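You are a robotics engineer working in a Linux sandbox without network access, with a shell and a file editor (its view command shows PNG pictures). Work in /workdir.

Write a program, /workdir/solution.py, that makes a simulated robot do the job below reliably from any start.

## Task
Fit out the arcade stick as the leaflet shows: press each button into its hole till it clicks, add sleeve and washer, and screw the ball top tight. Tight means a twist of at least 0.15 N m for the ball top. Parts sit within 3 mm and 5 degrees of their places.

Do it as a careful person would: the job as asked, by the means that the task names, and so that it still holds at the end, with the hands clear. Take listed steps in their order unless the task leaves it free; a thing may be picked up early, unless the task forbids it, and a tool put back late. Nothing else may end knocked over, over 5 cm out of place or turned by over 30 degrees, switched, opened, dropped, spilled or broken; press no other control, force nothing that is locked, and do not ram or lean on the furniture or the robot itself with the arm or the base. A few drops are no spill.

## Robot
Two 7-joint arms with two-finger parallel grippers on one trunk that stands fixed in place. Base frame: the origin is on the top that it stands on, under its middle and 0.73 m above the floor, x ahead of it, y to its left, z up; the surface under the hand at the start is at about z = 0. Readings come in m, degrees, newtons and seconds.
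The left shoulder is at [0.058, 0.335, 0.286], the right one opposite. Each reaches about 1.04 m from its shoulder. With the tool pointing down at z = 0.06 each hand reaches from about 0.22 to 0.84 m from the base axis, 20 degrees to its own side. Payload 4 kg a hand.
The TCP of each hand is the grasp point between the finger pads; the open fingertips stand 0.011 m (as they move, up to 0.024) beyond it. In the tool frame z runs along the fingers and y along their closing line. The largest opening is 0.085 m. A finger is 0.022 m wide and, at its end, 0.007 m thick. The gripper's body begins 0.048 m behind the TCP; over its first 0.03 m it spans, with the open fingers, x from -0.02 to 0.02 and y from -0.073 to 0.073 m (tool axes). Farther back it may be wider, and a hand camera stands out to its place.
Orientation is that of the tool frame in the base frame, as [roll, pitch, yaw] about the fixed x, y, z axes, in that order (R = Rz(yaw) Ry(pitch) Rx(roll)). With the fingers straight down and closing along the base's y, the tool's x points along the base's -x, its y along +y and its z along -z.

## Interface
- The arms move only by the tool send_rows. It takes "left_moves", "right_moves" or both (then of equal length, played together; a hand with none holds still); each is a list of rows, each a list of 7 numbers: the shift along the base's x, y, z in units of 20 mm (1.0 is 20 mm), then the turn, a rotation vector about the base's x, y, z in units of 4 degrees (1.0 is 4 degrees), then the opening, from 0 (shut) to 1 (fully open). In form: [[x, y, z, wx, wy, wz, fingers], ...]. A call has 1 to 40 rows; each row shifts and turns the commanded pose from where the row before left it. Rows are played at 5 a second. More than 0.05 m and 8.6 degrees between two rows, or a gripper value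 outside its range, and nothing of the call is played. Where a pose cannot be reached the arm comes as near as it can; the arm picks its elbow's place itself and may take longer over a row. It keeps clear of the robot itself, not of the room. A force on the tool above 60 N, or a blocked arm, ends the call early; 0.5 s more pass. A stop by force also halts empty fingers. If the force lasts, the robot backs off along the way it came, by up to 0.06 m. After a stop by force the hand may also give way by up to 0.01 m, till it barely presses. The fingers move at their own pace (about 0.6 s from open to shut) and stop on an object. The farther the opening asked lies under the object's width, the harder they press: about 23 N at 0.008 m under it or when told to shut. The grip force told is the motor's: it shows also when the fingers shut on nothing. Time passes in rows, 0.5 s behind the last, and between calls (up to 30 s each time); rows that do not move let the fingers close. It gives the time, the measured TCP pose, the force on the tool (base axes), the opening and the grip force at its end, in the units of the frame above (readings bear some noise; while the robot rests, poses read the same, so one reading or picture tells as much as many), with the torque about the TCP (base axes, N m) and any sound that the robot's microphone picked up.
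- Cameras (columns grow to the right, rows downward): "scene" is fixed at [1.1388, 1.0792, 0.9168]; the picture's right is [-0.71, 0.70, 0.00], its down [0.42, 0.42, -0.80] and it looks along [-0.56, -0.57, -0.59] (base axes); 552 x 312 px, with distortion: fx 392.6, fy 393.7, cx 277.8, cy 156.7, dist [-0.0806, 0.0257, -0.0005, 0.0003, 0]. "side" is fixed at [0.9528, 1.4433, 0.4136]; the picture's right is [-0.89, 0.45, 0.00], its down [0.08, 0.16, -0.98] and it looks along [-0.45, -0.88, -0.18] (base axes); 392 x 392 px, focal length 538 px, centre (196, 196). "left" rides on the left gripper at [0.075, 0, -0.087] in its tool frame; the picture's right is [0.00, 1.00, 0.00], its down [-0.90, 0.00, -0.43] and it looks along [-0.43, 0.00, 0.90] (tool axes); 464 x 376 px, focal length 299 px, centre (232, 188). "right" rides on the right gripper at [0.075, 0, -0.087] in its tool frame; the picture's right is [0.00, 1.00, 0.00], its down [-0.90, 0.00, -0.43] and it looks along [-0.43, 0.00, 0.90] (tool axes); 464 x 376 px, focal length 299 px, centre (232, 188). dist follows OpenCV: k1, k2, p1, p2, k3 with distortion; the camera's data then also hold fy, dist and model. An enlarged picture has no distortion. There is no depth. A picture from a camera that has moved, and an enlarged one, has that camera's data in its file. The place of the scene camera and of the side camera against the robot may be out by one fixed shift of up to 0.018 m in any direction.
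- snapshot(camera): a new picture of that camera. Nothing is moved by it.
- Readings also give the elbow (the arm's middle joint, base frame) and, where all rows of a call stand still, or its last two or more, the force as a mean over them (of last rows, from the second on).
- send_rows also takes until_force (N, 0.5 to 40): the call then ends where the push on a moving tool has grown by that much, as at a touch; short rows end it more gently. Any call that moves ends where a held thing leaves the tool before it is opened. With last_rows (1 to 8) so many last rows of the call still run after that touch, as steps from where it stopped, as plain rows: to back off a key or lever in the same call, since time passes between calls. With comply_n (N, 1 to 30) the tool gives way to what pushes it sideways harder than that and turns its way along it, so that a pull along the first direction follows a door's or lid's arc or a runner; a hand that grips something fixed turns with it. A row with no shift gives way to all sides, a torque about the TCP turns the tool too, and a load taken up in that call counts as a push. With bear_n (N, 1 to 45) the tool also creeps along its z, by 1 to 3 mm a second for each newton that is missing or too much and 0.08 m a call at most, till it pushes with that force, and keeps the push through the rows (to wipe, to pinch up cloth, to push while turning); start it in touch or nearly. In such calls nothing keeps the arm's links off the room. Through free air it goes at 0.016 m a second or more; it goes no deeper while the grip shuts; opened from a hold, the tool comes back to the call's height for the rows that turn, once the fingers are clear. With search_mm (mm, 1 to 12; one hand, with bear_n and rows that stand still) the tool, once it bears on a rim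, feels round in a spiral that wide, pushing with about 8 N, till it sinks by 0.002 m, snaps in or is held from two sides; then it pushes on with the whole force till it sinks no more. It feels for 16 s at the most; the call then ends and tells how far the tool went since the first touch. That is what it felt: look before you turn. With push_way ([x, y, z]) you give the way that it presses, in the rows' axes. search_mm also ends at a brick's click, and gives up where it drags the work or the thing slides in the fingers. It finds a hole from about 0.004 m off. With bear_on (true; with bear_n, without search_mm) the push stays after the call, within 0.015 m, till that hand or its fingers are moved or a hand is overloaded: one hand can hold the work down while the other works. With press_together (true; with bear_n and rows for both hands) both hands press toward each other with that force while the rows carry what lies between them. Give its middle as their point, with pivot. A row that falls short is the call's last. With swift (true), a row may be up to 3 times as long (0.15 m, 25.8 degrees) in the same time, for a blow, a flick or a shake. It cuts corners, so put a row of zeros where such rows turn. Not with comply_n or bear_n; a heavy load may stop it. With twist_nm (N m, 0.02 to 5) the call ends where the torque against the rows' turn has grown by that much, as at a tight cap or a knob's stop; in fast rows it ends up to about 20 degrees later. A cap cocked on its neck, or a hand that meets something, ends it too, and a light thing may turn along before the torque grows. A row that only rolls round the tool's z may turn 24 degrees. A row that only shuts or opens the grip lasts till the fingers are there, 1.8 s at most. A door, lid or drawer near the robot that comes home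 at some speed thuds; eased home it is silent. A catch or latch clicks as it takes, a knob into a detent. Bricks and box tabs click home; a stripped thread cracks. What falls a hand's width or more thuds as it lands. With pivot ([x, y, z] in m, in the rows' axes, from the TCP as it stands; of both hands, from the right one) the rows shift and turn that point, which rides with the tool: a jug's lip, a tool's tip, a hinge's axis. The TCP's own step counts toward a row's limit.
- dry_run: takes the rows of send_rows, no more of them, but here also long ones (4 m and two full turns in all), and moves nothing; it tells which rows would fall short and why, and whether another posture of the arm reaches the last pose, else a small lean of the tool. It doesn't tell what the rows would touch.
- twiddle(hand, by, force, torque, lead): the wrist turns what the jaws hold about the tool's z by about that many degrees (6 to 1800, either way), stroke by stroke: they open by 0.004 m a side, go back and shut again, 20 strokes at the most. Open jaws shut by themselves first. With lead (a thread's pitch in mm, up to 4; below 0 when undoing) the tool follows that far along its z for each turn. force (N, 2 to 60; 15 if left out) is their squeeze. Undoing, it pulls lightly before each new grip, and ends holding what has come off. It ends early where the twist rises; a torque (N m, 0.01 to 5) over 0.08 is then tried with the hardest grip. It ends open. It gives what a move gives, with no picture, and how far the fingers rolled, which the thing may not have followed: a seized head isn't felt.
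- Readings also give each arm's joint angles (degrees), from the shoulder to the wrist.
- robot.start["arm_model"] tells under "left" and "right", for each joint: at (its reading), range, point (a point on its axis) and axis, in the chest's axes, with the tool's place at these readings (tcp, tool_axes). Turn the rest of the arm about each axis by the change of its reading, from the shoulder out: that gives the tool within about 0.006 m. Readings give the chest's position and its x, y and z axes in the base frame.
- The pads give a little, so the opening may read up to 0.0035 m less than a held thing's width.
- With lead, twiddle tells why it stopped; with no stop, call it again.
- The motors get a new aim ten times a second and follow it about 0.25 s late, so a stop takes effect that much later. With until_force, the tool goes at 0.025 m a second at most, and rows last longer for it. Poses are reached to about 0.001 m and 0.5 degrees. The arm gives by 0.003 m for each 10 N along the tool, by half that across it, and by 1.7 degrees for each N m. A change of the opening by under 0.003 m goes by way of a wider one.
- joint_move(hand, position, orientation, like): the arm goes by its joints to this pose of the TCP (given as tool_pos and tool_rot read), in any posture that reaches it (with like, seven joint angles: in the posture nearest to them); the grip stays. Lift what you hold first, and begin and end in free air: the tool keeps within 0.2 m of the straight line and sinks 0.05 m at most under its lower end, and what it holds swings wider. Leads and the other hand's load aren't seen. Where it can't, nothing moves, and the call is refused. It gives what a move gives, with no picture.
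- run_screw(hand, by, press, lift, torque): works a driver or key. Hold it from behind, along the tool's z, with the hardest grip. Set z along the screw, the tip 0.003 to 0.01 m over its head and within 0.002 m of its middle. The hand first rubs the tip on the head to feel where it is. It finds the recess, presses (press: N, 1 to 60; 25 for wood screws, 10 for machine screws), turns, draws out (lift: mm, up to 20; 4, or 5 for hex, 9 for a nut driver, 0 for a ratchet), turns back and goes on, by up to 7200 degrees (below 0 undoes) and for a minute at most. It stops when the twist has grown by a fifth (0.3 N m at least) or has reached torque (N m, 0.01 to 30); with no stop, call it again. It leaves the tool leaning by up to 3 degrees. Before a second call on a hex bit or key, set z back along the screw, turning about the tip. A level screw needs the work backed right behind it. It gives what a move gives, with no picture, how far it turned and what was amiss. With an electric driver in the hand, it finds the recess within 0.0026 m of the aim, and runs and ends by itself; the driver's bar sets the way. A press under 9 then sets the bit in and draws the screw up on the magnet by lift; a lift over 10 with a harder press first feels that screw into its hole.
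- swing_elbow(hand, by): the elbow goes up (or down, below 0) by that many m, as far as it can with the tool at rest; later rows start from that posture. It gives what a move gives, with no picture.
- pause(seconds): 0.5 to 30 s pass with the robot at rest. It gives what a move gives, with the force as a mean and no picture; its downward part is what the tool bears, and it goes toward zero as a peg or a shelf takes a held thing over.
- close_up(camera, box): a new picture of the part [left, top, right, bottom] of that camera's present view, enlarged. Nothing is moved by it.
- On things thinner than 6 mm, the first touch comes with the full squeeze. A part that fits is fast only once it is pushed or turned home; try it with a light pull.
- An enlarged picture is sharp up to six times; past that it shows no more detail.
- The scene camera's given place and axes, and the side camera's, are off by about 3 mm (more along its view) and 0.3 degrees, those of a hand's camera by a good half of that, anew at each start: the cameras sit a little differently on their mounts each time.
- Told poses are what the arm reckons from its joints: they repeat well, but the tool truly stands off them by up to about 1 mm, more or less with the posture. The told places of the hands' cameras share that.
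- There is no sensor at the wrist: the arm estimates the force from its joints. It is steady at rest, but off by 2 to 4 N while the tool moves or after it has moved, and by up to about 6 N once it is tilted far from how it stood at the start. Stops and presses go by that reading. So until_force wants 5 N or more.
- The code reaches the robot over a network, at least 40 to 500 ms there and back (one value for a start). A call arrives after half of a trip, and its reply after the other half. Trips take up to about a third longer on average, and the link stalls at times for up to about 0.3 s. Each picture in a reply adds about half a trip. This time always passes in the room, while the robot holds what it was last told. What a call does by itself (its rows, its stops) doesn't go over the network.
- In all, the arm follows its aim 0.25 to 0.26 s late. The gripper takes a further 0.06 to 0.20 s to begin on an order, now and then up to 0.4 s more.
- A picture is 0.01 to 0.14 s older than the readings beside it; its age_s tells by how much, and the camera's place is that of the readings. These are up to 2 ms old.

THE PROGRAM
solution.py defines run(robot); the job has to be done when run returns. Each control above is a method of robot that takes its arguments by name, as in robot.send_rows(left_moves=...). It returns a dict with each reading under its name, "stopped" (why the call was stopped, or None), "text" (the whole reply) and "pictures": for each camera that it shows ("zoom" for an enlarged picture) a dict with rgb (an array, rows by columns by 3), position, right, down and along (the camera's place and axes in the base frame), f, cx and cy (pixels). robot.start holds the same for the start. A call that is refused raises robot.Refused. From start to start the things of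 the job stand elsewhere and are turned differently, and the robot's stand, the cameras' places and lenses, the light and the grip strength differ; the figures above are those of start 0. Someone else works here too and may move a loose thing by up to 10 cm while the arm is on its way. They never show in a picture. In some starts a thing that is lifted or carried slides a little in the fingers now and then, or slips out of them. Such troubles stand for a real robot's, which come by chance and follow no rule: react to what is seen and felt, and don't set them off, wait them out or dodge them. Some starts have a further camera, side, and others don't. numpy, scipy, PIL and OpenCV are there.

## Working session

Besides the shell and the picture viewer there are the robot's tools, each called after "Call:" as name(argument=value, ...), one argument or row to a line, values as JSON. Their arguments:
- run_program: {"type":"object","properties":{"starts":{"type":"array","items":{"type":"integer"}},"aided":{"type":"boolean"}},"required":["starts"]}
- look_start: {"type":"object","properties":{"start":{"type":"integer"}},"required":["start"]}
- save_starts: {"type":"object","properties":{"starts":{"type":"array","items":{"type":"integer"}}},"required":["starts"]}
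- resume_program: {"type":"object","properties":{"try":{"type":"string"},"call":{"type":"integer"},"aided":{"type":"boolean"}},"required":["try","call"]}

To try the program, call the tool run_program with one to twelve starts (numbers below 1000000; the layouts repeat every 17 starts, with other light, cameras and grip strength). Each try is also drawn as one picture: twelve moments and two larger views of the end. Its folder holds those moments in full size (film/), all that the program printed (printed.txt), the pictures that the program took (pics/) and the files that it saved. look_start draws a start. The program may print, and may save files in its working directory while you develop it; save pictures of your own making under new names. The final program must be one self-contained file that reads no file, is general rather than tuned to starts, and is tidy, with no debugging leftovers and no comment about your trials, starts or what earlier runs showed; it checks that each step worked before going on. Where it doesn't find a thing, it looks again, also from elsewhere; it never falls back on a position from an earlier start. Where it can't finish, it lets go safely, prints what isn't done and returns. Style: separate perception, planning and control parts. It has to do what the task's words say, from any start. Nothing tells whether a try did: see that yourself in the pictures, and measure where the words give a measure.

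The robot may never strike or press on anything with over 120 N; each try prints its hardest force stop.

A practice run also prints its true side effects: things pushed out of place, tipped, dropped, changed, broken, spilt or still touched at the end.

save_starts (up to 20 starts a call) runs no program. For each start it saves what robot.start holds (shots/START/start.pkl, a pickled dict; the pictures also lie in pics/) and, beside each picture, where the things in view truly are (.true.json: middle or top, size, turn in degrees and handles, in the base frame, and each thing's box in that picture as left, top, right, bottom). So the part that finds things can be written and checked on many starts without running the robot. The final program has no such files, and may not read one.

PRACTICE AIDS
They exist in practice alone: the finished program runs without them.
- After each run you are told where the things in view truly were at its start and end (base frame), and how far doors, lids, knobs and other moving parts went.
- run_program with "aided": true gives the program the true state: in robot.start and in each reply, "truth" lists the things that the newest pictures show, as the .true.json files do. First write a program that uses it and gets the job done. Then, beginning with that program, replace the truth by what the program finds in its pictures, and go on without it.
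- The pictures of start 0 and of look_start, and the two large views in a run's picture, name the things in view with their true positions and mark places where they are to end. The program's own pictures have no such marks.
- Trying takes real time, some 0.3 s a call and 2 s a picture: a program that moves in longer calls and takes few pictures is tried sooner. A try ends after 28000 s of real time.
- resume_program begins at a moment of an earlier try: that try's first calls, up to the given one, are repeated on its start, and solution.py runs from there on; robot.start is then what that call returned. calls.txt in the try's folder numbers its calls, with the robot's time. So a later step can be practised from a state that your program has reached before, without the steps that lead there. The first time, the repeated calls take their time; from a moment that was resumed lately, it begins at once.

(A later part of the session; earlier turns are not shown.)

Call:
run_program(
  starts=[100,101,102,103,104,105,106,107,108,109,112,113],
)

```text
start 100: the program ran to its end; ended at 833 s after 495 calls; force stops 0; side effects: none; picture: runs/022_start100/film.png
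truly, at the start (base frame, m): arcade stick case middle [0.492, 0.324, 0.05], turned -99.0 degrees; shaft sleeve middle [0.156, 0.113, 0.022], turned 143.0 degrees; dust washer middle [0.422, 0.076, 0.016], turned -135.0 degrees; small start button middle [0.269, 0.235, 0.022], turned 145.0 degrees; red push button middle [0.171, -0.056, 0.016], turned 120.0 degrees; yellow push button middle [0.359, -0.049, 0.022], turned -56.0 degrees; green push button middle [0.112, 0.254, 0.016], turned -152.0 degrees; blue push button middle [0.178, 0.308, 0.016], turned -37.0 degrees; white push button middle [0.2, 0.169, 0.022], turned -2.0 degrees; blue push button middle [0.235, 0.097, 0.022], turned -129.0 degrees; red push button middle [0.28, 0.021, 0.022], turned 25.0 degrees; yellow push button middle [0.346, 0.059, 0.022], turned 54.0 degrees; ball top middle [0.315, -0.116, 0.023], turned -121.0 degrees; orange t-shirt middle [0.155, -0.179, 0.032], its own corners (two of the hem, then the upper outer ends) [[0.102, -0.238, 0.001], [0.147, -0.181, 0.001], [0.259, -0.213, 0.001], [0.062, -0.163, 0.001]], the middle of its top edge [0.23, -0.135, 0.005], 20% lying open; project mat middle [0.449, 0.216, 0.008], turned -135.0 degrees; arcade stick leaflet middle [0.641, 0.024, 0.133], turned -135.0 degrees
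truly, at the end (base frame, m): arcade stick case middle [0.492, 0.324, 0.05], turned -99.0 degrees; shaft sleeve middle [0.504, 0.405, 0.067], turned -136.0 degrees; dust washer middle [0.505, 0.405, 0.058], turned -51.0 degrees; small start button middle [0.566, 0.347, 0.051], turned -120.0 degrees; red push button middle [0.47, 0.257, 0.051], turned 173.0 degrees; yellow push button middle [0.458, 0.222, 0.051], turned -60.0 degrees; green push button middle [0.508, 0.251, 0.052], turned 159.0 degrees; blue push button middle [0.497, 0.216, 0.052], turned -122.0 degrees; white push button middle [0.467, 0.33, 0.05], turned -1.0 degrees; blue push button middle [0.475, 0.292, 0.05], turned -51.0 degrees; red push button middle [0.506, 0.324, 0.051], turned 89.0 degrees; yellow push button middle [0.514, 0.286, 0.051], turned 135.0 degrees; ball top middle [0.503, 0.406, 0.1], turned -15.0 degrees; orange t-shirt middle [0.155, -0.179, 0.032], its own corners (two of the hem, then the upper outer ends) [[0.102, -0.238, 0.001], [0.147, -0.181, 0.001], [0.259, -0.213, 0.001], [0.062, -0.163, 0.001]], the middle of its top edge [0.23, -0.135, 0.005], 20% lying open; project mat middle [0.449, 0.216, 0.008], turned -135.0 degrees
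The arcade stick is fitted out.
calls 495 t 832.9 cpu 87

start 101: the program ran to its end; ended at 997 s after 551 calls; force stops 0; side effects: none; picture: runs/022_start101/film.png
truly, at the start (base frame, m): arcade stick case middle [0.613, 0.401, 0.05], turned 21.0 degrees; shaft sleeve middle [0.421, 0.005, 0.022], turned -64.0 degrees; dust washer middle [0.457, 0.111, 0.016], turned -135.0 degrees; small start button middle [0.34, 0.011, 0.022], turned -100.0 degrees; red push button middle [0.383, 0.279, 0.022], turned 100.0 degrees; yellow push button middle [0.23, 0.318, 0.016], turned -75.0 degrees; green push button middle [0.401, -0.049, 0.022], turned 53.0 degrees; blue push button middle [0.29, -0.104, 0.017], turned -40.0 degrees; white push button middle [0.142, 0.101, 0.022], turned -47.0 degrees; blue push button middle [0.424, 0.226, 0.022], turned 121.0 degrees; red push button middle [0.486, 0.059, 0.022], turned -46.0 degrees; yellow push button middle [0.356, 0.124, 0.022], turned 7.0 degrees; ball top middle [0.21, 0.2, 0.023], turned -89.0 degrees; orange t-shirt middle [0.19, -0.143, 0.032], its own corners (two of the hem, then the upper outer ends) [[0.137, -0.202, 0.001], [0.182, -0.145, 0.001], [0.294, -0.178, 0.001], [0.097, -0.128, 0.001]], the middle of its top edge [0.265, -0.1, 0.005], 20% lying open; project mat middle [0.484, 0.251, 0.008], turned -135.0 degrees
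truly, at the end (base frame, m): arcade stick case middle [0.613, 0.401, 0.05], turned 21.0 degrees; shaft sleeve middle [0.536, 0.372, 0.068], turned -49.0 degrees; dust washer middle [0.537, 0.372, 0.059], turned -74.0 degrees; small start button middle [0.556, 0.454, 0.05], turned -10.0 degrees; red push button middle [0.606, 0.413, 0.05], turned 98.0 degrees; yellow push button middle [0.718, 0.423, 0.05], turned 86.0 degrees; green push button middle [0.669, 0.452, 0.05], turned 56.0 degrees; blue push button middle [0.649, 0.403, 0.05], turned 45.0 degrees; white push button middle [0.62, 0.377, 0.05], turned 103.0 degrees; blue push button middle [0.704, 0.459, 0.05], turned 168.0 degrees; red push button middle [0.682, 0.416, 0.05], turned -10.0 degrees; yellow push button middle [0.635, 0.439, 0.05], turned 89.0 degrees; ball top middle [0.536, 0.372, 0.101], turned -125.0 degrees; orange t-shirt middle [0.19, -0.143, 0.032], its own corners (two of the hem, then the upper outer ends) [[0.137, -0.202, 0.001], [0.182, -0.145, 0.001], [0.294, -0.178, 0.001], [0.097, -0.128, 0.001]], the middle of its top edge [0.265, -0.1, 0.005], 20% lying open; project mat middle [0.484, 0.251, 0.008], turned -135.0 degrees
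The arcade stick is fitted out.
calls 551 t 996.6 cpu 107

start 102: the program ran to its end; ended at 1137 s after 630 calls; force stops 0; side effects: none; picture: runs/022_start102/film.png
truly, at the start (base frame, m): arcade stick case middle [0.559, 0.412, 0.05], turned -121.0 degrees; shaft sleeve middle [0.202, 0.105, 0.022], turned -111.0 degrees; dust washer middle [0.422, 0.146, 0.016], turned -135.0 degrees; small start button middle [0.168, 0.223, 0.022], turned -9.0 degrees; red push button middle [0.101, 0.04, 0.016], turned -163.0 degrees; yellow push button middle [0.38, 0.052, 0.022], turned 136.0 degrees; green push button middle [0.135, 0.236, 0.016], turned -148.0 degrees; blue push button middle [0.28, 0.249, 0.022], turned 165.0 degrees; white push button middle [0.346, 0.228, 0.022], turned -118.0 degrees; blue push button middle [0.289, 0.349, 0.022], turned 134.0 degrees; red push button middle [0.324, -0.04, 0.022], turned -144.0 degrees; yellow push button middle [0.269, 0.132, 0.022], turned -102.0 degrees; ball top middle [0.226, 0.035, 0.023], turned 78.0 degrees; orange t-shirt middle [0.155, -0.108, 0.032], its own corners (two of the hem, then the upper outer ends) [[0.102, -0.167, 0.001], [0.147, -0.11, 0.001], [0.259, -0.143, 0.001], [0.062, -0.092, 0.001]], the middle of its top edge [0.23, -0.065, 0.005], 20% lying open; project mat middle [0.449, 0.286, 0.008], turned -135.0 degrees
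truly, at the end (base frame, m): arcade stick case middle [0.559, 0.412, 0.05], turned -121.0 degrees; shaft sleeve middle [0.601, 0.482, 0.068], turned 31.0 degrees; dust washer middle [0.6, 0.483, 0.059], turned -95.0 degrees; small start button middle [0.636, 0.405, 0.05], turned 138.0 degrees; red push button middle [0.513, 0.357, 0.05], turned 17.0 degrees; yellow push button middle [0.49, 0.329, 0.05], turned -75.0 degrees; green push button middle [0.547, 0.337, 0.05], turned 60.0 degrees; blue push button middle [0.532, 0.388, 0.05], turned 142.0 degrees; white push button middle [0.538, 0.426, 0.05], turned -131.0 degrees; blue push button middle [0.523, 0.309, 0.05], turned 172.0 degrees; red push button middle [0.572, 0.406, 0.05], turned -78.0 degrees; yellow push button middle [0.565, 0.368, 0.05], turned -74.0 degrees; ball top middle [0.601, 0.482, 0.101], turned 16.0 degrees; orange t-shirt middle [0.154, -0.108, 0.031], its own corners (two of the hem, then the upper outer ends) [[0.102, -0.167, 0.001], [0.147, -0.11, 0.001], [0.259, -0.143, 0.001], [0.062, -0.092, 0.001]], the middle of its top edge [0.23, -0.065, 0.005], 20% lying open
Step 8 (red): the part slipped out of the fingers.
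The arcade stick is fitted out.
calls 630 t 1136.8 cpu 135

start 103: the program ran to its end; ended at 2418 s after 1200 calls; force stops 0; side effects: none; picture: runs/022_start103/film.png
truly, at the start (base frame, m): arcade stick case middle [0.31, 0.466, 0.05], turned 55.0 degrees; shaft sleeve middle [0.544, 0.074, 0.006], turned -90.0 degrees; dust washer middle [0.445, 0.252, 0.016], turned -90.0 degrees; small start button middle [0.278, 0.139, 0.022], turned 110.0 degrees; red push button middle [0.193, 0.202, 0.019], turned 66.0 degrees; yellow push button middle [0.52, 0.031, 0.022], turned -93.0 degrees; green push button middle [0.465, 0.056, 0.022], turned -112.0 degrees; blue push button middle [0.055, 0.153, 0.016], turned 141.0 degrees; white push button middle [0.398, 0.188, 0.022], turned -112.0 degrees; blue push button middle [0.361, 0.254, 0.022], turned -134.0 degrees; red push button middle [0.345, 0.197, 0.022], turned 8.0 degrees; yellow push button middle [0.231, 0.15, 0.022], turned -179.0 degrees; ball top middle [0.499, 0.178, 0.023], turned -131.0 degrees; orange t-shirt middle [0.436, -0.117, 0.032], its own corners (two of the hem, then the upper outer ends) [[0.44, -0.196, 0.001], [0.432, -0.124, 0.001], [0.534, -0.068, 0.001], [0.359, -0.172, 0.001]], the middle of its top edge [0.458, -0.033, 0.005], 20% lying open; arcade stick leaflet middle [0.642, 0.381, 0.133], turned -90.0 degrees; project mat middle [0.365, 0.37, 0.008], turned -90.0 degrees
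truly, at the end (base frame, m): arcade stick case middle [0.302, 0.46, 0.05], turned 53.0 degrees; shaft sleeve middle [0.252, 0.394, 0.067], turned 54.0 degrees; dust washer middle [0.252, 0.394, 0.058], turned 170.0 degrees; small start button middle [0.225, 0.474, 0.048], turned -135.0 degrees; red push button middle [0.352, 0.51, 0.052], turned 152.0 degrees; yellow push button middle [0.378, 0.535, 0.052], turned 97.0 degrees; green push button middle [0.321, 0.533, 0.051], turned -61.0 degrees; blue push button middle [0.331, 0.481, 0.051], turned -31.0 degrees; white push button middle [0.32, 0.443, 0.051], turned -101.0 degrees; blue push button middle [0.347, 0.558, 0.051], turned -37.0 degrees; red push button middle [0.289, 0.467, 0.05], turned 49.0 degrees; yellow push button middle [0.299, 0.504, 0.05], turned -78.0 degrees; ball top middle [0.3, 0.14, 0.023], turned 137.0 degrees; orange t-shirt middle [0.436, -0.117, 0.032], its own corners (two of the hem, then the upper outer ends) [[0.44, -0.196, 0.001], [0.432, -0.124, 0.001], [0.534, -0.068, 0.001], [0.359, -0.172, 0.001]], the middle of its top edge [0.458, -0.033, 0.005], 20% lying open
Step 9 (yellow): the part slipped out of the fingers.
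Step 11 (washer): the part slipped out of the fingers.
Step 11 (washer): the part is not in its place.
Step 11 (washer): the fingers did not close on the part.
Step 12 (ball): the part slipped out of the fingers.
Not done: ball
calls 1200 t 2417.9 cpu 282

start 104: the program ran to its end; ended at 1023 s after 505 calls; force stops 0; side effects: none; picture: runs/022_start104/film.png
truly, at the start (base frame, m): arcade stick case middle [0.548, 0.412, 0.05], turned -118.0 degrees; shaft sleeve middle [0.216, 0.259, 0.022], turned -67.0 degrees; dust washer middle [0.422, 0.146, 0.016], turned -135.0 degrees; small start button middle [0.368, 0.196, 0.022], turned 164.0 degrees; red push button middle [0.255, 0.11, 0.022], turned -37.0 degrees; yellow push button middle [0.455, 0.093, 0.022], turned 139.0 degrees; green push button middle [0.189, 0.177, 0.022], turned 144.0 degrees; blue push button middle [0.295, 0.357, 0.022], turned -88.0 degrees; white push button middle [0.397, 0.049, 0.022], turned 137.0 degrees; blue push button middle [0.351, 0.096, 0.022], turned -74.0 degrees; red push button middle [0.243, 0.008, 0.022], turned -88.0 degrees; yellow push button middle [0.154, 0.236, 0.019], turned 41.0 degrees; ball top middle [0.373, 0.298, 0.023], turned 40.0 degrees; project mat middle [0.449, 0.286, 0.008], turned -135.0 degrees; orange t-shirt middle [0.155, -0.108, 0.032], its own corners (two of the hem, then the upper outer ends) [[0.102, -0.167, 0.001], [0.147, -0.11, 0.001], [0.259, -0.143, 0.001], [0.062, -0.092, 0.001]], the middle of its top edge [0.23, -0.065, 0.005], 20% lying open
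truly, at the end (base frame, m): arcade stick case middle [0.548, 0.412, 0.05], turned -118.0 degrees; shaft sleeve middle [0.587, 0.484, 0.068], turned -150.0 degrees; dust washer middle [0.586, 0.484, 0.059], turned -24.0 degrees; small start button middle [0.626, 0.41, 0.05], turned 172.0 degrees; red push button middle [0.561, 0.408, 0.05], turned 87.0 degrees; yellow push button middle [0.557, 0.369, 0.05], turned -168.0 degrees; green push button middle [0.54, 0.337, 0.05], turned -103.0 degrees; blue push button middle [0.518, 0.308, 0.05], turned -52.0 degrees; white push button middle [0.527, 0.426, 0.05], turned -123.0 degrees; blue push button middle [0.523, 0.387, 0.05], turned -13.0 degrees; red push button middle [0.506, 0.356, 0.05], turned -28.0 degrees; yellow push button middle [0.484, 0.327, 0.05], turned -98.0 degrees; ball top middle [0.587, 0.485, 0.101], turned 78.0 degrees; orange t-shirt middle [0.155, -0.108, 0.032], its own corners (two of the hem, then the upper outer ends) [[0.102, -0.167, 0.001], [0.147, -0.11, 0.001], [0.259, -0.143, 0.001], [0.062, -0.092, 0.001]], the middle of its top edge [0.23, -0.065, 0.005], 20% lying open; project mat middle [0.449, 0.286, 0.008], turned -135.0 degrees
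The arcade stick is fitted out.
calls 505 t 1023.2 cpu 94

start 105: the program ran to its end; ended at 1218 s after 719 calls; force stops 0; side effects: none; picture: runs/022_start105/film.png
truly, at the start (base frame, m): arcade stick case middle [0.513, 0.343, 0.05], turned -135.0 degrees; shaft sleeve middle [0.193, 0.023, 0.016], turned -26.0 degrees; dust washer middle [0.422, 0.146, 0.016], turned -135.0 degrees; small start button middle [0.367, 0.22, 0.022], turned -62.0 degrees; red push button middle [0.252, 0.358, 0.016], turned 35.0 degrees; yellow push button middle [0.296, 0.105, 0.022], turned 91.0 degrees; green push button middle [0.228, 0.284, 0.022], turned 109.0 degrees; blue push button middle [0.256, 0.164, 0.022], turned 120.0 degrees; white push button middle [0.34, 0.37, 0.022], turned 58.0 degrees; blue push button middle [0.351, 0.025, 0.022], turned 104.0 degrees; red push button middle [0.186, 0.367, 0.016], turned 105.0 degrees; yellow push button middle [0.414, 0.057, 0.022], turned 129.0 degrees; ball top middle [0.55, 0.191, 0.023], turned 68.0 degrees; orange t-shirt middle [0.155, -0.108, 0.032], its own corners (two of the hem, then the upper outer ends) [[0.102, -0.167, 0.001], [0.147, -0.11, 0.001], [0.259, -0.143, 0.001], [0.062, -0.092, 0.001]], the middle of its top edge [0.23, -0.065, 0.005], 20% lying open; project mat middle [0.449, 0.286, 0.008], turned -135.0 degrees
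truly, at the end (base frame, m): arcade stick case middle [0.513, 0.343, 0.05], turned -135.0 degrees; shaft sleeve middle [0.571, 0.401, 0.068], turned -37.0 degrees; dust washer middle [0.572, 0.4, 0.059], turned -175.0 degrees; small start button middle [0.586, 0.317, 0.05], turned -52.0 degrees; red push button middle [0.456, 0.301, 0.05], turned -80.0 degrees; yellow push button middle [0.509, 0.299, 0.05], turned 123.0 degrees; green push button middle [0.483, 0.274, 0.05], turned -158.0 degrees; blue push button middle [0.453, 0.252, 0.05], turned 176.0 degrees; white push button middle [0.497, 0.362, 0.05], turned 94.0 degrees; blue push button middle [0.481, 0.327, 0.05], turned 150.0 degrees; red push button middle [0.524, 0.334, 0.05], turned -177.0 degrees; yellow push button middle [0.426, 0.28, 0.05], turned 65.0 degrees; ball top middle [0.571, 0.401, 0.101], turned 87.0 degrees; orange t-shirt middle [0.155, -0.108, 0.032], its own corners (two of the hem, then the upper outer ends) [[0.102, -0.167, 0.001], [0.147, -0.11, 0.001], [0.259, -0.143, 0.001], [0.062, -0.092, 0.001]], the middle of its top edge [0.23, -0.065, 0.005], 20% lying open; project mat middle [0.449, 0.286, 0.008], turned -135.0 degrees
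Step 11 (washer): the part slipped out of the fingers.
Step 11 (washer): the part is not in its place.
Step 11 (washer): the part slipped out of the fingers.
Step 11 (washer): the part is not where it was.
Step 11 (washer): the part is not where it was.
Step 11 (washer): the part was not found.
Step 11 (washer): the part is not where it was.
The arcade stick is fitted out.
calls 719 t 1217.5 cpu 159

start 106: the program ran to its end; ended at 895 s after 528 calls; force stops 0; side effects: none; picture: runs/022_start106/film.png
truly, at the start (base frame, m): arcade stick case middle [0.577, 0.303, 0.05], turned -130.0 degrees; shaft sleeve middle [0.236, -0.004, 0.022], turned 67.0 degrees; dust washer middle [0.422, 0.076, 0.016], turned -135.0 degrees; small start button middle [0.206, -0.096, 0.013], turned -62.0 degrees; red push button middle [0.197, -0.04, 0.022], turned -75.0 degrees; yellow push button middle [0.129, 0.251, 0.016], turned 36.0 degrees; green push button middle [0.35, -0.125, 0.019], turned -37.0 degrees; blue push button middle [0.321, -0.027, 0.022], turned -167.0 degrees; white push button middle [0.341, 0.314, 0.022], turned 163.0 degrees; blue push button middle [0.158, 0.102, 0.022], turned -25.0 degrees; red push button middle [0.371, -0.075, 0.022], turned 43.0 degrees; yellow push button middle [0.242, 0.141, 0.022], turned 126.0 degrees; ball top middle [0.362, 0.134, 0.023], turned -75.0 degrees; orange t-shirt middle [0.155, -0.179, 0.032], its own corners (two of the hem, then the upper outer ends) [[0.102, -0.238, 0.001], [0.147, -0.181, 0.001], [0.259, -0.213, 0.001], [0.062, -0.163, 0.001]], the middle of its top edge [0.23, -0.135, 0.005], 20% lying open; project mat middle [0.449, 0.216, 0.008], turned -135.0 degrees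; arcade stick leaflet middle [0.661, 0.033, 0.133], turned -135.0 degrees
truly, at the end (base frame, m): arcade stick case middle [0.577, 0.303, 0.05], turned -130.0 degrees; shaft sleeve middle [0.631, 0.365, 0.068], turned 127.0 degrees; dust washer middle [0.631, 0.365, 0.059], turned -103.0 degrees; small start button middle [0.653, 0.283, 0.05], turned -19.0 degrees; red push button middle [0.523, 0.256, 0.05], turned 48.0 degrees; yellow push button middle [0.496, 0.233, 0.05], turned 7.0 degrees; green push button middle [0.553, 0.231, 0.05], turned 41.0 degrees; blue push button middle [0.525, 0.208, 0.05], turned -120.0 degrees; white push button middle [0.56, 0.32, 0.05], turned 141.0 degrees; blue push button middle [0.547, 0.284, 0.05], turned 23.0 degrees; red push button middle [0.589, 0.295, 0.05], turned 141.0 degrees; yellow push button middle [0.577, 0.259, 0.05], turned 133.0 degrees; ball top middle [0.631, 0.365, 0.101], turned -102.0 degrees; orange t-shirt middle [0.155, -0.179, 0.032], its own corners (two of the hem, then the upper outer ends) [[0.102, -0.238, 0.001], [0.147, -0.181, 0.001], [0.259, -0.213, 0.001], [0.062, -0.163, 0.001]], the middle of its top edge [0.23, -0.135, 0.005], 20% lying open; project mat middle [0.449, 0.216, 0.008], turned -135.0 degrees
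The arcade stick is fitted out.
calls 528 t 895.4 cpu 100

start 107: the program ran to its end; ended at 1018 s after 548 calls; force stops 0; side effects: none; picture: runs/022_start107/film.png
truly, at the start (base frame, m): arcade stick case middle [0.54, 0.379, 0.05], turned 1.0 degrees; shaft sleeve middle [0.395, -0.023, 0.022], turned 127.0 degrees; dust washer middle [0.457, 0.111, 0.016], turned -135.0 degrees; small start button middle [0.44, 0.038, 0.022], turned 130.0 degrees; red push button middle [0.253, 0.156, 0.022], turned 32.0 degrees; yellow push button middle [0.324, 0.136, 0.022], turned 104.0 degrees; green push button middle [0.362, 0.212, 0.022], turned -39.0 degrees; blue push button middle [0.285, 0.081, 0.022], turned -79.0 degrees; white push button middle [0.204, 0.245, 0.016], turned 44.0 degrees; blue push button middle [0.144, 0.191, 0.016], turned 39.0 degrees; red push button middle [0.276, 0.252, 0.022], turned 134.0 degrees; yellow push button middle [0.338, -0.096, 0.022], turned 135.0 degrees; ball top middle [0.24, 0.016, 0.023], turned -130.0 degrees; orange t-shirt middle [0.19, -0.143, 0.032], its own corners (two of the hem, then the upper outer ends) [[0.137, -0.202, 0.001], [0.182, -0.145, 0.001], [0.294, -0.178, 0.001], [0.097, -0.128, 0.001]], the middle of its top edge [0.265, -0.1, 0.005], 20% lying open
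truly, at the end (base frame, m): arcade stick case middle [0.54, 0.38, 0.05], turned 1.0 degrees; shaft sleeve middle [0.458, 0.38, 0.067], turned -124.0 degrees; dust washer middle [0.458, 0.38, 0.058], turned -125.0 degrees; small start button middle [0.505, 0.449, 0.048], turned -127.0 degrees; red push button middle [0.61, 0.37, 0.052], turned 132.0 degrees; yellow push button middle [0.574, 0.408, 0.05], turned 121.0 degrees; green push button middle [0.61, 0.409, 0.051], turned -44.0 degrees; blue push button middle [0.646, 0.403, 0.051], turned -70.0 degrees; white push button middle [0.538, 0.355, 0.051], turned -65.0 degrees; blue push button middle [0.574, 0.369, 0.051], turned 180.0 degrees; red push button middle [0.538, 0.394, 0.05], turned -132.0 degrees; yellow push button middle [0.646, 0.364, 0.052], turned -67.0 degrees; ball top middle [0.457, 0.38, 0.1], turned -129.0 degrees; orange t-shirt middle [0.19, -0.143, 0.032], its own corners (two of the hem, then the upper outer ends) [[0.137, -0.202, 0.001], [0.182, -0.145, 0.001], [0.294, -0.178, 0.001], [0.097, -0.128, 0.001]], the middle of its top edge [0.265, -0.1, 0.005], 20% lying open; project mat middle [0.484, 0.251, 0.008], turned -135.0 degrees
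The arcade stick is fitted out.
calls 548 t 1017.5 cpu 104

start 108: the program ran to its end; ended at 1070 s after 552 calls; force stops 0; side effects: none; picture: runs/022_start108/film.png
truly, at the start (base frame, m): arcade stick case middle [0.336, 0.356, 0.05], turned 101.0 degrees; shaft sleeve middle [0.208, -0.151, 0.022], turned -57.0 degrees; dust washer middle [0.445, 0.052, 0.016], turned -90.0 degrees; small start button middle [0.408, -0.153, 0.022], turned -127.0 degrees; red push button middle [0.501, -0.057, 0.022], turned -161.0 degrees; yellow push button middle [0.507, 0.154, 0.022], turned 108.0 degrees; green push button middle [0.437, 0.135, 0.022], turned 158.0 degrees; blue push button middle [0.246, -0.22, 0.016], turned -2.0 degrees; white push button middle [0.578, -0.105, 0.016], turned -146.0 degrees; blue push button middle [0.223, 0.146, 0.022], turned 54.0 degrees; red push button middle [0.272, -0.11, 0.022], turned 94.0 degrees; yellow push button middle [0.211, -0.08, 0.022], turned 54.0 degrees; ball top middle [0.524, -0.183, 0.023], turned 81.0 degrees; arcade stick leaflet middle [0.637, 0.17, 0.133], turned -90.0 degrees; project mat middle [0.365, 0.17, 0.008], turned -90.0 degrees; orange t-shirt middle [0.436, -0.317, 0.032], its own corners (two of the hem, then the upper outer ends) [[0.44, -0.396, 0.001], [0.432, -0.324, 0.001], [0.534, -0.268, 0.001], [0.359, -0.372, 0.001]], the middle of its top edge [0.458, -0.233, 0.005], 20% lying open
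truly, at the end (base frame, m): arcade stick case middle [0.336, 0.356, 0.05], turned 101.0 degrees; shaft sleeve middle [0.352, 0.276, 0.068], turned -62.0 degrees; dust washer middle [0.352, 0.276, 0.059], turned -95.0 degrees; small start button middle [0.274, 0.309, 0.05], turned -64.0 degrees; red push button middle [0.323, 0.351, 0.05], turned -44.0 degrees; yellow push button middle [0.332, 0.463, 0.05], turned 99.0 degrees; green push button middle [0.295, 0.419, 0.05], turned -153.0 degrees; blue push button middle [0.34, 0.392, 0.05], turned 97.0 degrees; white push button middle [0.361, 0.359, 0.05], turned -85.0 degrees; blue push button middle [0.294, 0.456, 0.05], turned 47.0 degrees; red push button middle [0.333, 0.427, 0.05], turned -135.0 degrees; yellow push button middle [0.302, 0.384, 0.05], turned 172.0 degrees; ball top middle [0.352, 0.276, 0.101], turned 151.0 degrees; orange t-shirt middle [0.436, -0.317, 0.032], its own corners (two of the hem, then the upper outer ends) [[0.44, -0.396, 0.001], [0.432, -0.324, 0.001], [0.534, -0.268, 0.001], [0.359, -0.372, 0.001]], the middle of its top edge [0.458, -0.233, 0.005], 20% lying open
Step 7 (blue): the part slipped out of the fingers.
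The arcade stick is fitted out.
calls 552 t 1069.9 cpu 100

start 109: the program ran to its end; ended at 925 s after 534 calls; force stops 0; side effects: none; picture: runs/022_start109/film.png
truly, at the start (base frame, m): arcade stick case middle [0.561, 0.286, 0.05], turned -145.0 degrees; shaft sleeve middle [0.414, 0.031, 0.022], turned 44.0 degrees; dust washer middle [0.422, 0.076, 0.016], turned -135.0 degrees; small start button middle [0.332, 0.095, 0.022], turned 161.0 degrees; red push button middle [0.209, 0.062, 0.022], turned 73.0 degrees; yellow push button middle [0.293, 0.163, 0.022], turned -141.0 degrees; green push button middle [0.325, 0.303, 0.022], turned 16.0 degrees; blue push button middle [0.195, 0.287, 0.016], turned -82.0 degrees; white push button middle [0.142, 0.111, 0.022], turned 114.0 degrees; blue push button middle [0.302, -0.033, 0.022], turned 46.0 degrees; red push button middle [0.223, 0.145, 0.022], turned 98.0 degrees; yellow push button middle [0.366, -0.063, 0.022], turned 38.0 degrees; ball top middle [0.163, 0.211, 0.016], turned 57.0 degrees; orange t-shirt middle [0.155, -0.179, 0.032], its own corners (two of the hem, then the upper outer ends) [[0.102, -0.238, 0.001], [0.147, -0.181, 0.001], [0.259, -0.213, 0.001], [0.062, -0.163, 0.001]], the middle of its top edge [0.23, -0.135, 0.005], 20% lying open; arcade stick leaflet middle [0.644, 0.015, 0.133], turned -135.0 degrees
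truly, at the end (base frame, m): arcade stick case middle [0.561, 0.286, 0.05], turned -145.0 degrees; shaft sleeve middle [0.628, 0.333, 0.068], turned 88.0 degrees; dust washer middle [0.629, 0.334, 0.059], turned -95.0 degrees; small start button middle [0.629, 0.248, 0.05], turned -133.0 degrees; red push button middle [0.497, 0.256, 0.05], turned 70.0 degrees; yellow push button middle [0.549, 0.244, 0.05], turned -125.0 degrees; green push button middle [0.519, 0.224, 0.05], turned -19.0 degrees; blue push button middle [0.486, 0.208, 0.05], turned -163.0 degrees; white push button middle [0.548, 0.308, 0.05], turned -106.0 degrees; blue push button middle [0.527, 0.276, 0.05], turned 61.0 degrees; red push button middle [0.571, 0.276, 0.05], turned 125.0 degrees; yellow push button middle [0.464, 0.24, 0.05], turned 33.0 degrees; ball top middle [0.628, 0.333, 0.101], turned 62.0 degrees; orange t-shirt middle [0.155, -0.179, 0.032], its own corners (two of the hem, then the upper outer ends) [[0.102, -0.238, 0.001], [0.147, -0.181, 0.001], [0.259, -0.213, 0.001], [0.062, -0.163, 0.001]], the middle of its top edge [0.23, -0.135, 0.005], 20% lying open; project mat middle [0.449, 0.216, 0.008], turned -135.0 degrees
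The arcade stick is fitted out.
calls 534 t 924.5 cpu 98

start 112: the program ran to its end; ended at 1217 s after 633 calls; force stops 0; side effects: none; picture: runs/022_start112/film.png
truly, at the start (base frame, m): arcade stick case middle [0.302, 0.568, 0.05], turned 9.0 degrees; shaft sleeve middle [0.192, 0.427, 0.022], turned -15.0 degrees; dust washer middle [0.395, 0.302, 0.016], turned -90.0 degrees; small start button middle [-0.001, 0.252, 0.016], turned 11.0 degrees; red push button middle [0.194, 0.167, 0.022], turned 80.0 degrees; yellow push button middle [0.174, 0.092, 0.022], turned 172.0 degrees; green push button middle [0.34, 0.289, 0.022], turned -108.0 degrees; blue push button middle [0.383, 0.405, 0.022], turned 152.0 degrees; white push button middle [0.276, 0.316, 0.022], turned 35.0 degrees; blue push button middle [0.337, 0.178, 0.022], turned -38.0 degrees; red push button middle [0.515, 0.148, 0.016], turned 74.0 degrees; yellow push button middle [0.177, 0.24, 0.022], turned -174.0 degrees; ball top middle [0.25, 0.235, 0.023], turned -68.0 degrees; orange t-shirt middle [0.386, -0.067, 0.032], its own corners (two of the hem, then the upper outer ends) [[0.39, -0.146, 0.001], [0.382, -0.074, 0.001], [0.484, -0.018, 0.001], [0.309, -0.122, 0.001]], the middle of its top edge [0.408, 0.017, 0.005], 20% lying open; arcade stick leaflet middle [0.587, 0.42, 0.133], turned -90.0 degrees; project mat middle [0.315, 0.42, 0.008], turned -90.0 degrees
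truly, at the end (base frame, m): arcade stick case middle [0.302, 0.568, 0.05], turned 9.0 degrees; shaft sleeve middle [0.221, 0.555, 0.068], turned -2.0 degrees; dust washer middle [0.221, 0.555, 0.059], turned -120.0 degrees; small start button middle [0.257, 0.632, 0.05], turned 150.0 degrees; red push button middle [0.298, 0.581, 0.05], turned 121.0 degrees; yellow push button middle [0.409, 0.568, 0.05], turned -79.0 degrees; green push button middle [0.367, 0.606, 0.05], turned -83.0 degrees; blue push button middle [0.403, 0.606, 0.05], turned 174.0 degrees; white push button middle [0.304, 0.543, 0.05], turned 93.0 degrees; blue push button middle [0.337, 0.562, 0.05], turned 24.0 degrees; red push button middle [0.373, 0.568, 0.05], turned 39.0 degrees; yellow push button middle [0.331, 0.601, 0.05], turned -114.0 degrees; ball top middle [0.221, 0.555, 0.101], turned 51.0 degrees; orange t-shirt middle [0.386, -0.067, 0.032], its own corners (two of the hem, then the upper outer ends) [[0.39, -0.146, 0.001], [0.382, -0.074, 0.001], [0.484, -0.018, 0.001], [0.309, -0.122, 0.001]], the middle of its top edge [0.408, 0.017, 0.005], 20% lying open; project mat middle [0.315, 0.42, 0.008], turned -90.0 degrees
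Step 11 (washer): the part slipped out of the fingers.
Step 11 (washer): the fingers did not close on the part.
The arcade stick is fitted out.
calls 633 t 1217.0 cpu 126

start 113: the program ran to its end; ended at 1283 s after 617 calls; force stops 0; side effects: none; picture: runs/022_start113/film.png
truly, at the start (base frame, m): arcade stick case middle [0.32, 0.23, 0.05], turned -7.0 degrees; shaft sleeve middle [0.414, -0.17, 0.022], turned -45.0 degrees; dust washer middle [0.445, -0.048, 0.016], turned -90.0 degrees; small start button middle [0.468, -0.272, 0.022], turned 47.0 degrees; red push button middle [0.148, -0.199, 0.016], turned 88.0 degrees; yellow push button middle [0.522, -0.285, 0.022], turned -127.0 degrees; green push button middle [0.387, -0.26, 0.022], turned 24.0 degrees; blue push button middle [0.223, -0.055, 0.022], turned 169.0 degrees; white push button middle [0.333, -0.041, 0.022], turned 117.0 degrees; blue push button middle [0.21, -0.217, 0.022], turned 8.0 degrees; red push button middle [0.216, -0.112, 0.022], turned 30.0 degrees; yellow push button middle [0.313, -0.172, 0.022], turned 84.0 degrees; ball top middle [0.518, -0.178, 0.023], turned 113.0 degrees; arcade stick leaflet middle [0.637, 0.07, 0.133], turned -90.0 degrees; orange t-shirt middle [0.436, -0.417, 0.032], its own corners (two of the hem, then the upper outer ends) [[0.44, -0.496, 0.001], [0.432, -0.424, 0.001], [0.534, -0.368, 0.001], [0.359, -0.472, 0.001]], the middle of its top edge [0.458, -0.333, 0.005], 20% lying open; project mat middle [0.365, 0.07, 0.008], turned -90.0 degrees
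truly, at the end (base frame, m): arcade stick case middle [0.32, 0.23, 0.05], turned -7.0 degrees; shaft sleeve middle [0.238, 0.24, 0.067], turned -154.0 degrees; dust washer middle [0.238, 0.239, 0.058], turned 148.0 degrees; small start button middle [0.295, 0.304, 0.051], turned -140.0 degrees; red push button middle [0.388, 0.21, 0.051], turned 155.0 degrees; yellow push button middle [0.423, 0.2, 0.051], turned 49.0 degrees; green push button middle [0.393, 0.249, 0.052], turned -6.0 degrees; blue push button middle [0.428, 0.238, 0.052], turned -142.0 degrees; white push button middle [0.315, 0.205, 0.05], turned 93.0 degrees; blue push button middle [0.352, 0.215, 0.05], turned 83.0 degrees; red push button middle [0.32, 0.244, 0.05], turned 157.0 degrees; yellow push button middle [0.357, 0.253, 0.051], turned 70.0 degrees; ball top middle [0.238, 0.239, 0.1], turned 70.0 degrees; orange t-shirt middle [0.436, -0.417, 0.032], its own corners (two of the hem, then the upper outer ends) [[0.44, -0.496, 0.001], [0.432, -0.424, 0.001], [0.534, -0.368, 0.001], [0.359, -0.472, 0.001]], the middle of its top edge [0.458, -0.333, 0.005], 20% lying open; wiring chart middle [0.389, -0.92, 0.133], turned -90.0 degrees
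Step 1 (start): the part slipped out of the fingers.
Step 3 (yellow): the part slipped out of the fingers.
Step 6 (white): the part slipped out of the fingers.
The arcade stick is fitted out.
calls 617 t 1283.0 cpu 138
```

```bash
cd /workdir; cat tmp/fall.out | cut -c1-200 | tail -40; grep -n "PRINT\|>> attempt" runs/022_start103/calls.log | cut -c1-100 | tr '\n' ';' | cut -c1-3000
```

```text
  none L 16 wall sleeve tilt 90 at [0.791 0.371 0.013] case-local [ 0.155 -0.091 -0.045] [-0.21 -0.98  0.  ] leaf [-0.3  -0.04  0.01]
  none L 1 wall yellow tilt 86 at [0.158 0.354 0.023] case-local [-0.178  0.06  -0.035] [-0.47 -0.88  0.07] leaf [ 0.02 -0.38  0.02]
wall {'pinch': 30, 'pinch-R': 2, 'table': 27, 'direct': 7, 'NONE': 2}
top {'table': 26, 'direct': 42}
free {'pinch': 8, 'table': 46, 'direct': 14}
68:   # >> attempt ('start', 1, 0.002);123:   # >> attempt ('red', 2, 0.002);175:   # >> attempt ('yellow', 3, 0.002);232:   # >> attempt ('green', 4, 0.002);295:   # >> attempt ('blue', 5, 0.002);346:   # >> attempt ('white', 6, 0.002);397:   # >> attempt ('blue', 7, 0.002);449:   # >> attempt ('red', 8, 0.002);504:   # >> attempt ('yellow', 9, 0.002);533:   # PRINT Step 9 (yellow): the part slipped out of the fingers.;534:   # >> attempt ('yellow', 9, 0.002);582:   # >> attempt ('yellow', 9, 0.002);622:   # >> attempt ('yellow', 9, 0.002);678:   # >> attempt ('sleeve', 0, 0.019);727:   # >> attempt ('sleeve', 0, 0.019);788:   # >> attempt ('washer', 0, 0.001);826:   # PRINT Step 11 (washer): the part slipped out of the fingers.;827:   # >> attempt ('washer', 0, 0.001);851:   # PRINT Step 11 (washer): the part is not in its place.;852:   # >> attempt ('washer', 0, 0.001);898:   # >> attempt ('washer', 0, 0.001);918:   # PRINT Step 11 (washer): the fingers did not close on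 the part.;919:   # >> attempt ('washer', 0, 0.001);968:   # >> attempt ('ball', 0, 0.0425);1025:   # >> attempt ('ball', 0, 0.0425);1080:   # >> attempt ('ball', 0, 0.0425);1136:   # >> attempt ('ball', 0, 0.0425);1189:   # >> attempt ('ball', 0, 0.0425);1243:   # >> attempt ('ball', 0, 0.0425);1300:   # >> attempt ('ball', 0, 0.0425);1363:   # >> attempt ('ball', 0, 0.0425);1425:   # >> attempt ('ball', 0, 0.0425);1477:   # >> attempt ('ball', 0, 0.0425);1529:   # >> attempt ('ball', 0, 0.0425);1581:   # PRINT Step 12 (ball): the part slipped out of the fingers.;1582:   # >> attempt ('ball', 0, 0.0425);1645:   # >> attempt ('ball', 0, 0.0425);1700:   # >> attempt ('ball', 0, 0.0425);1760:   # >> attempt ('ball', 0, 0.0425);1811:   # >> attempt ('ball', 0, 0.0425);1864:   # PRINT Not done: ball;
```

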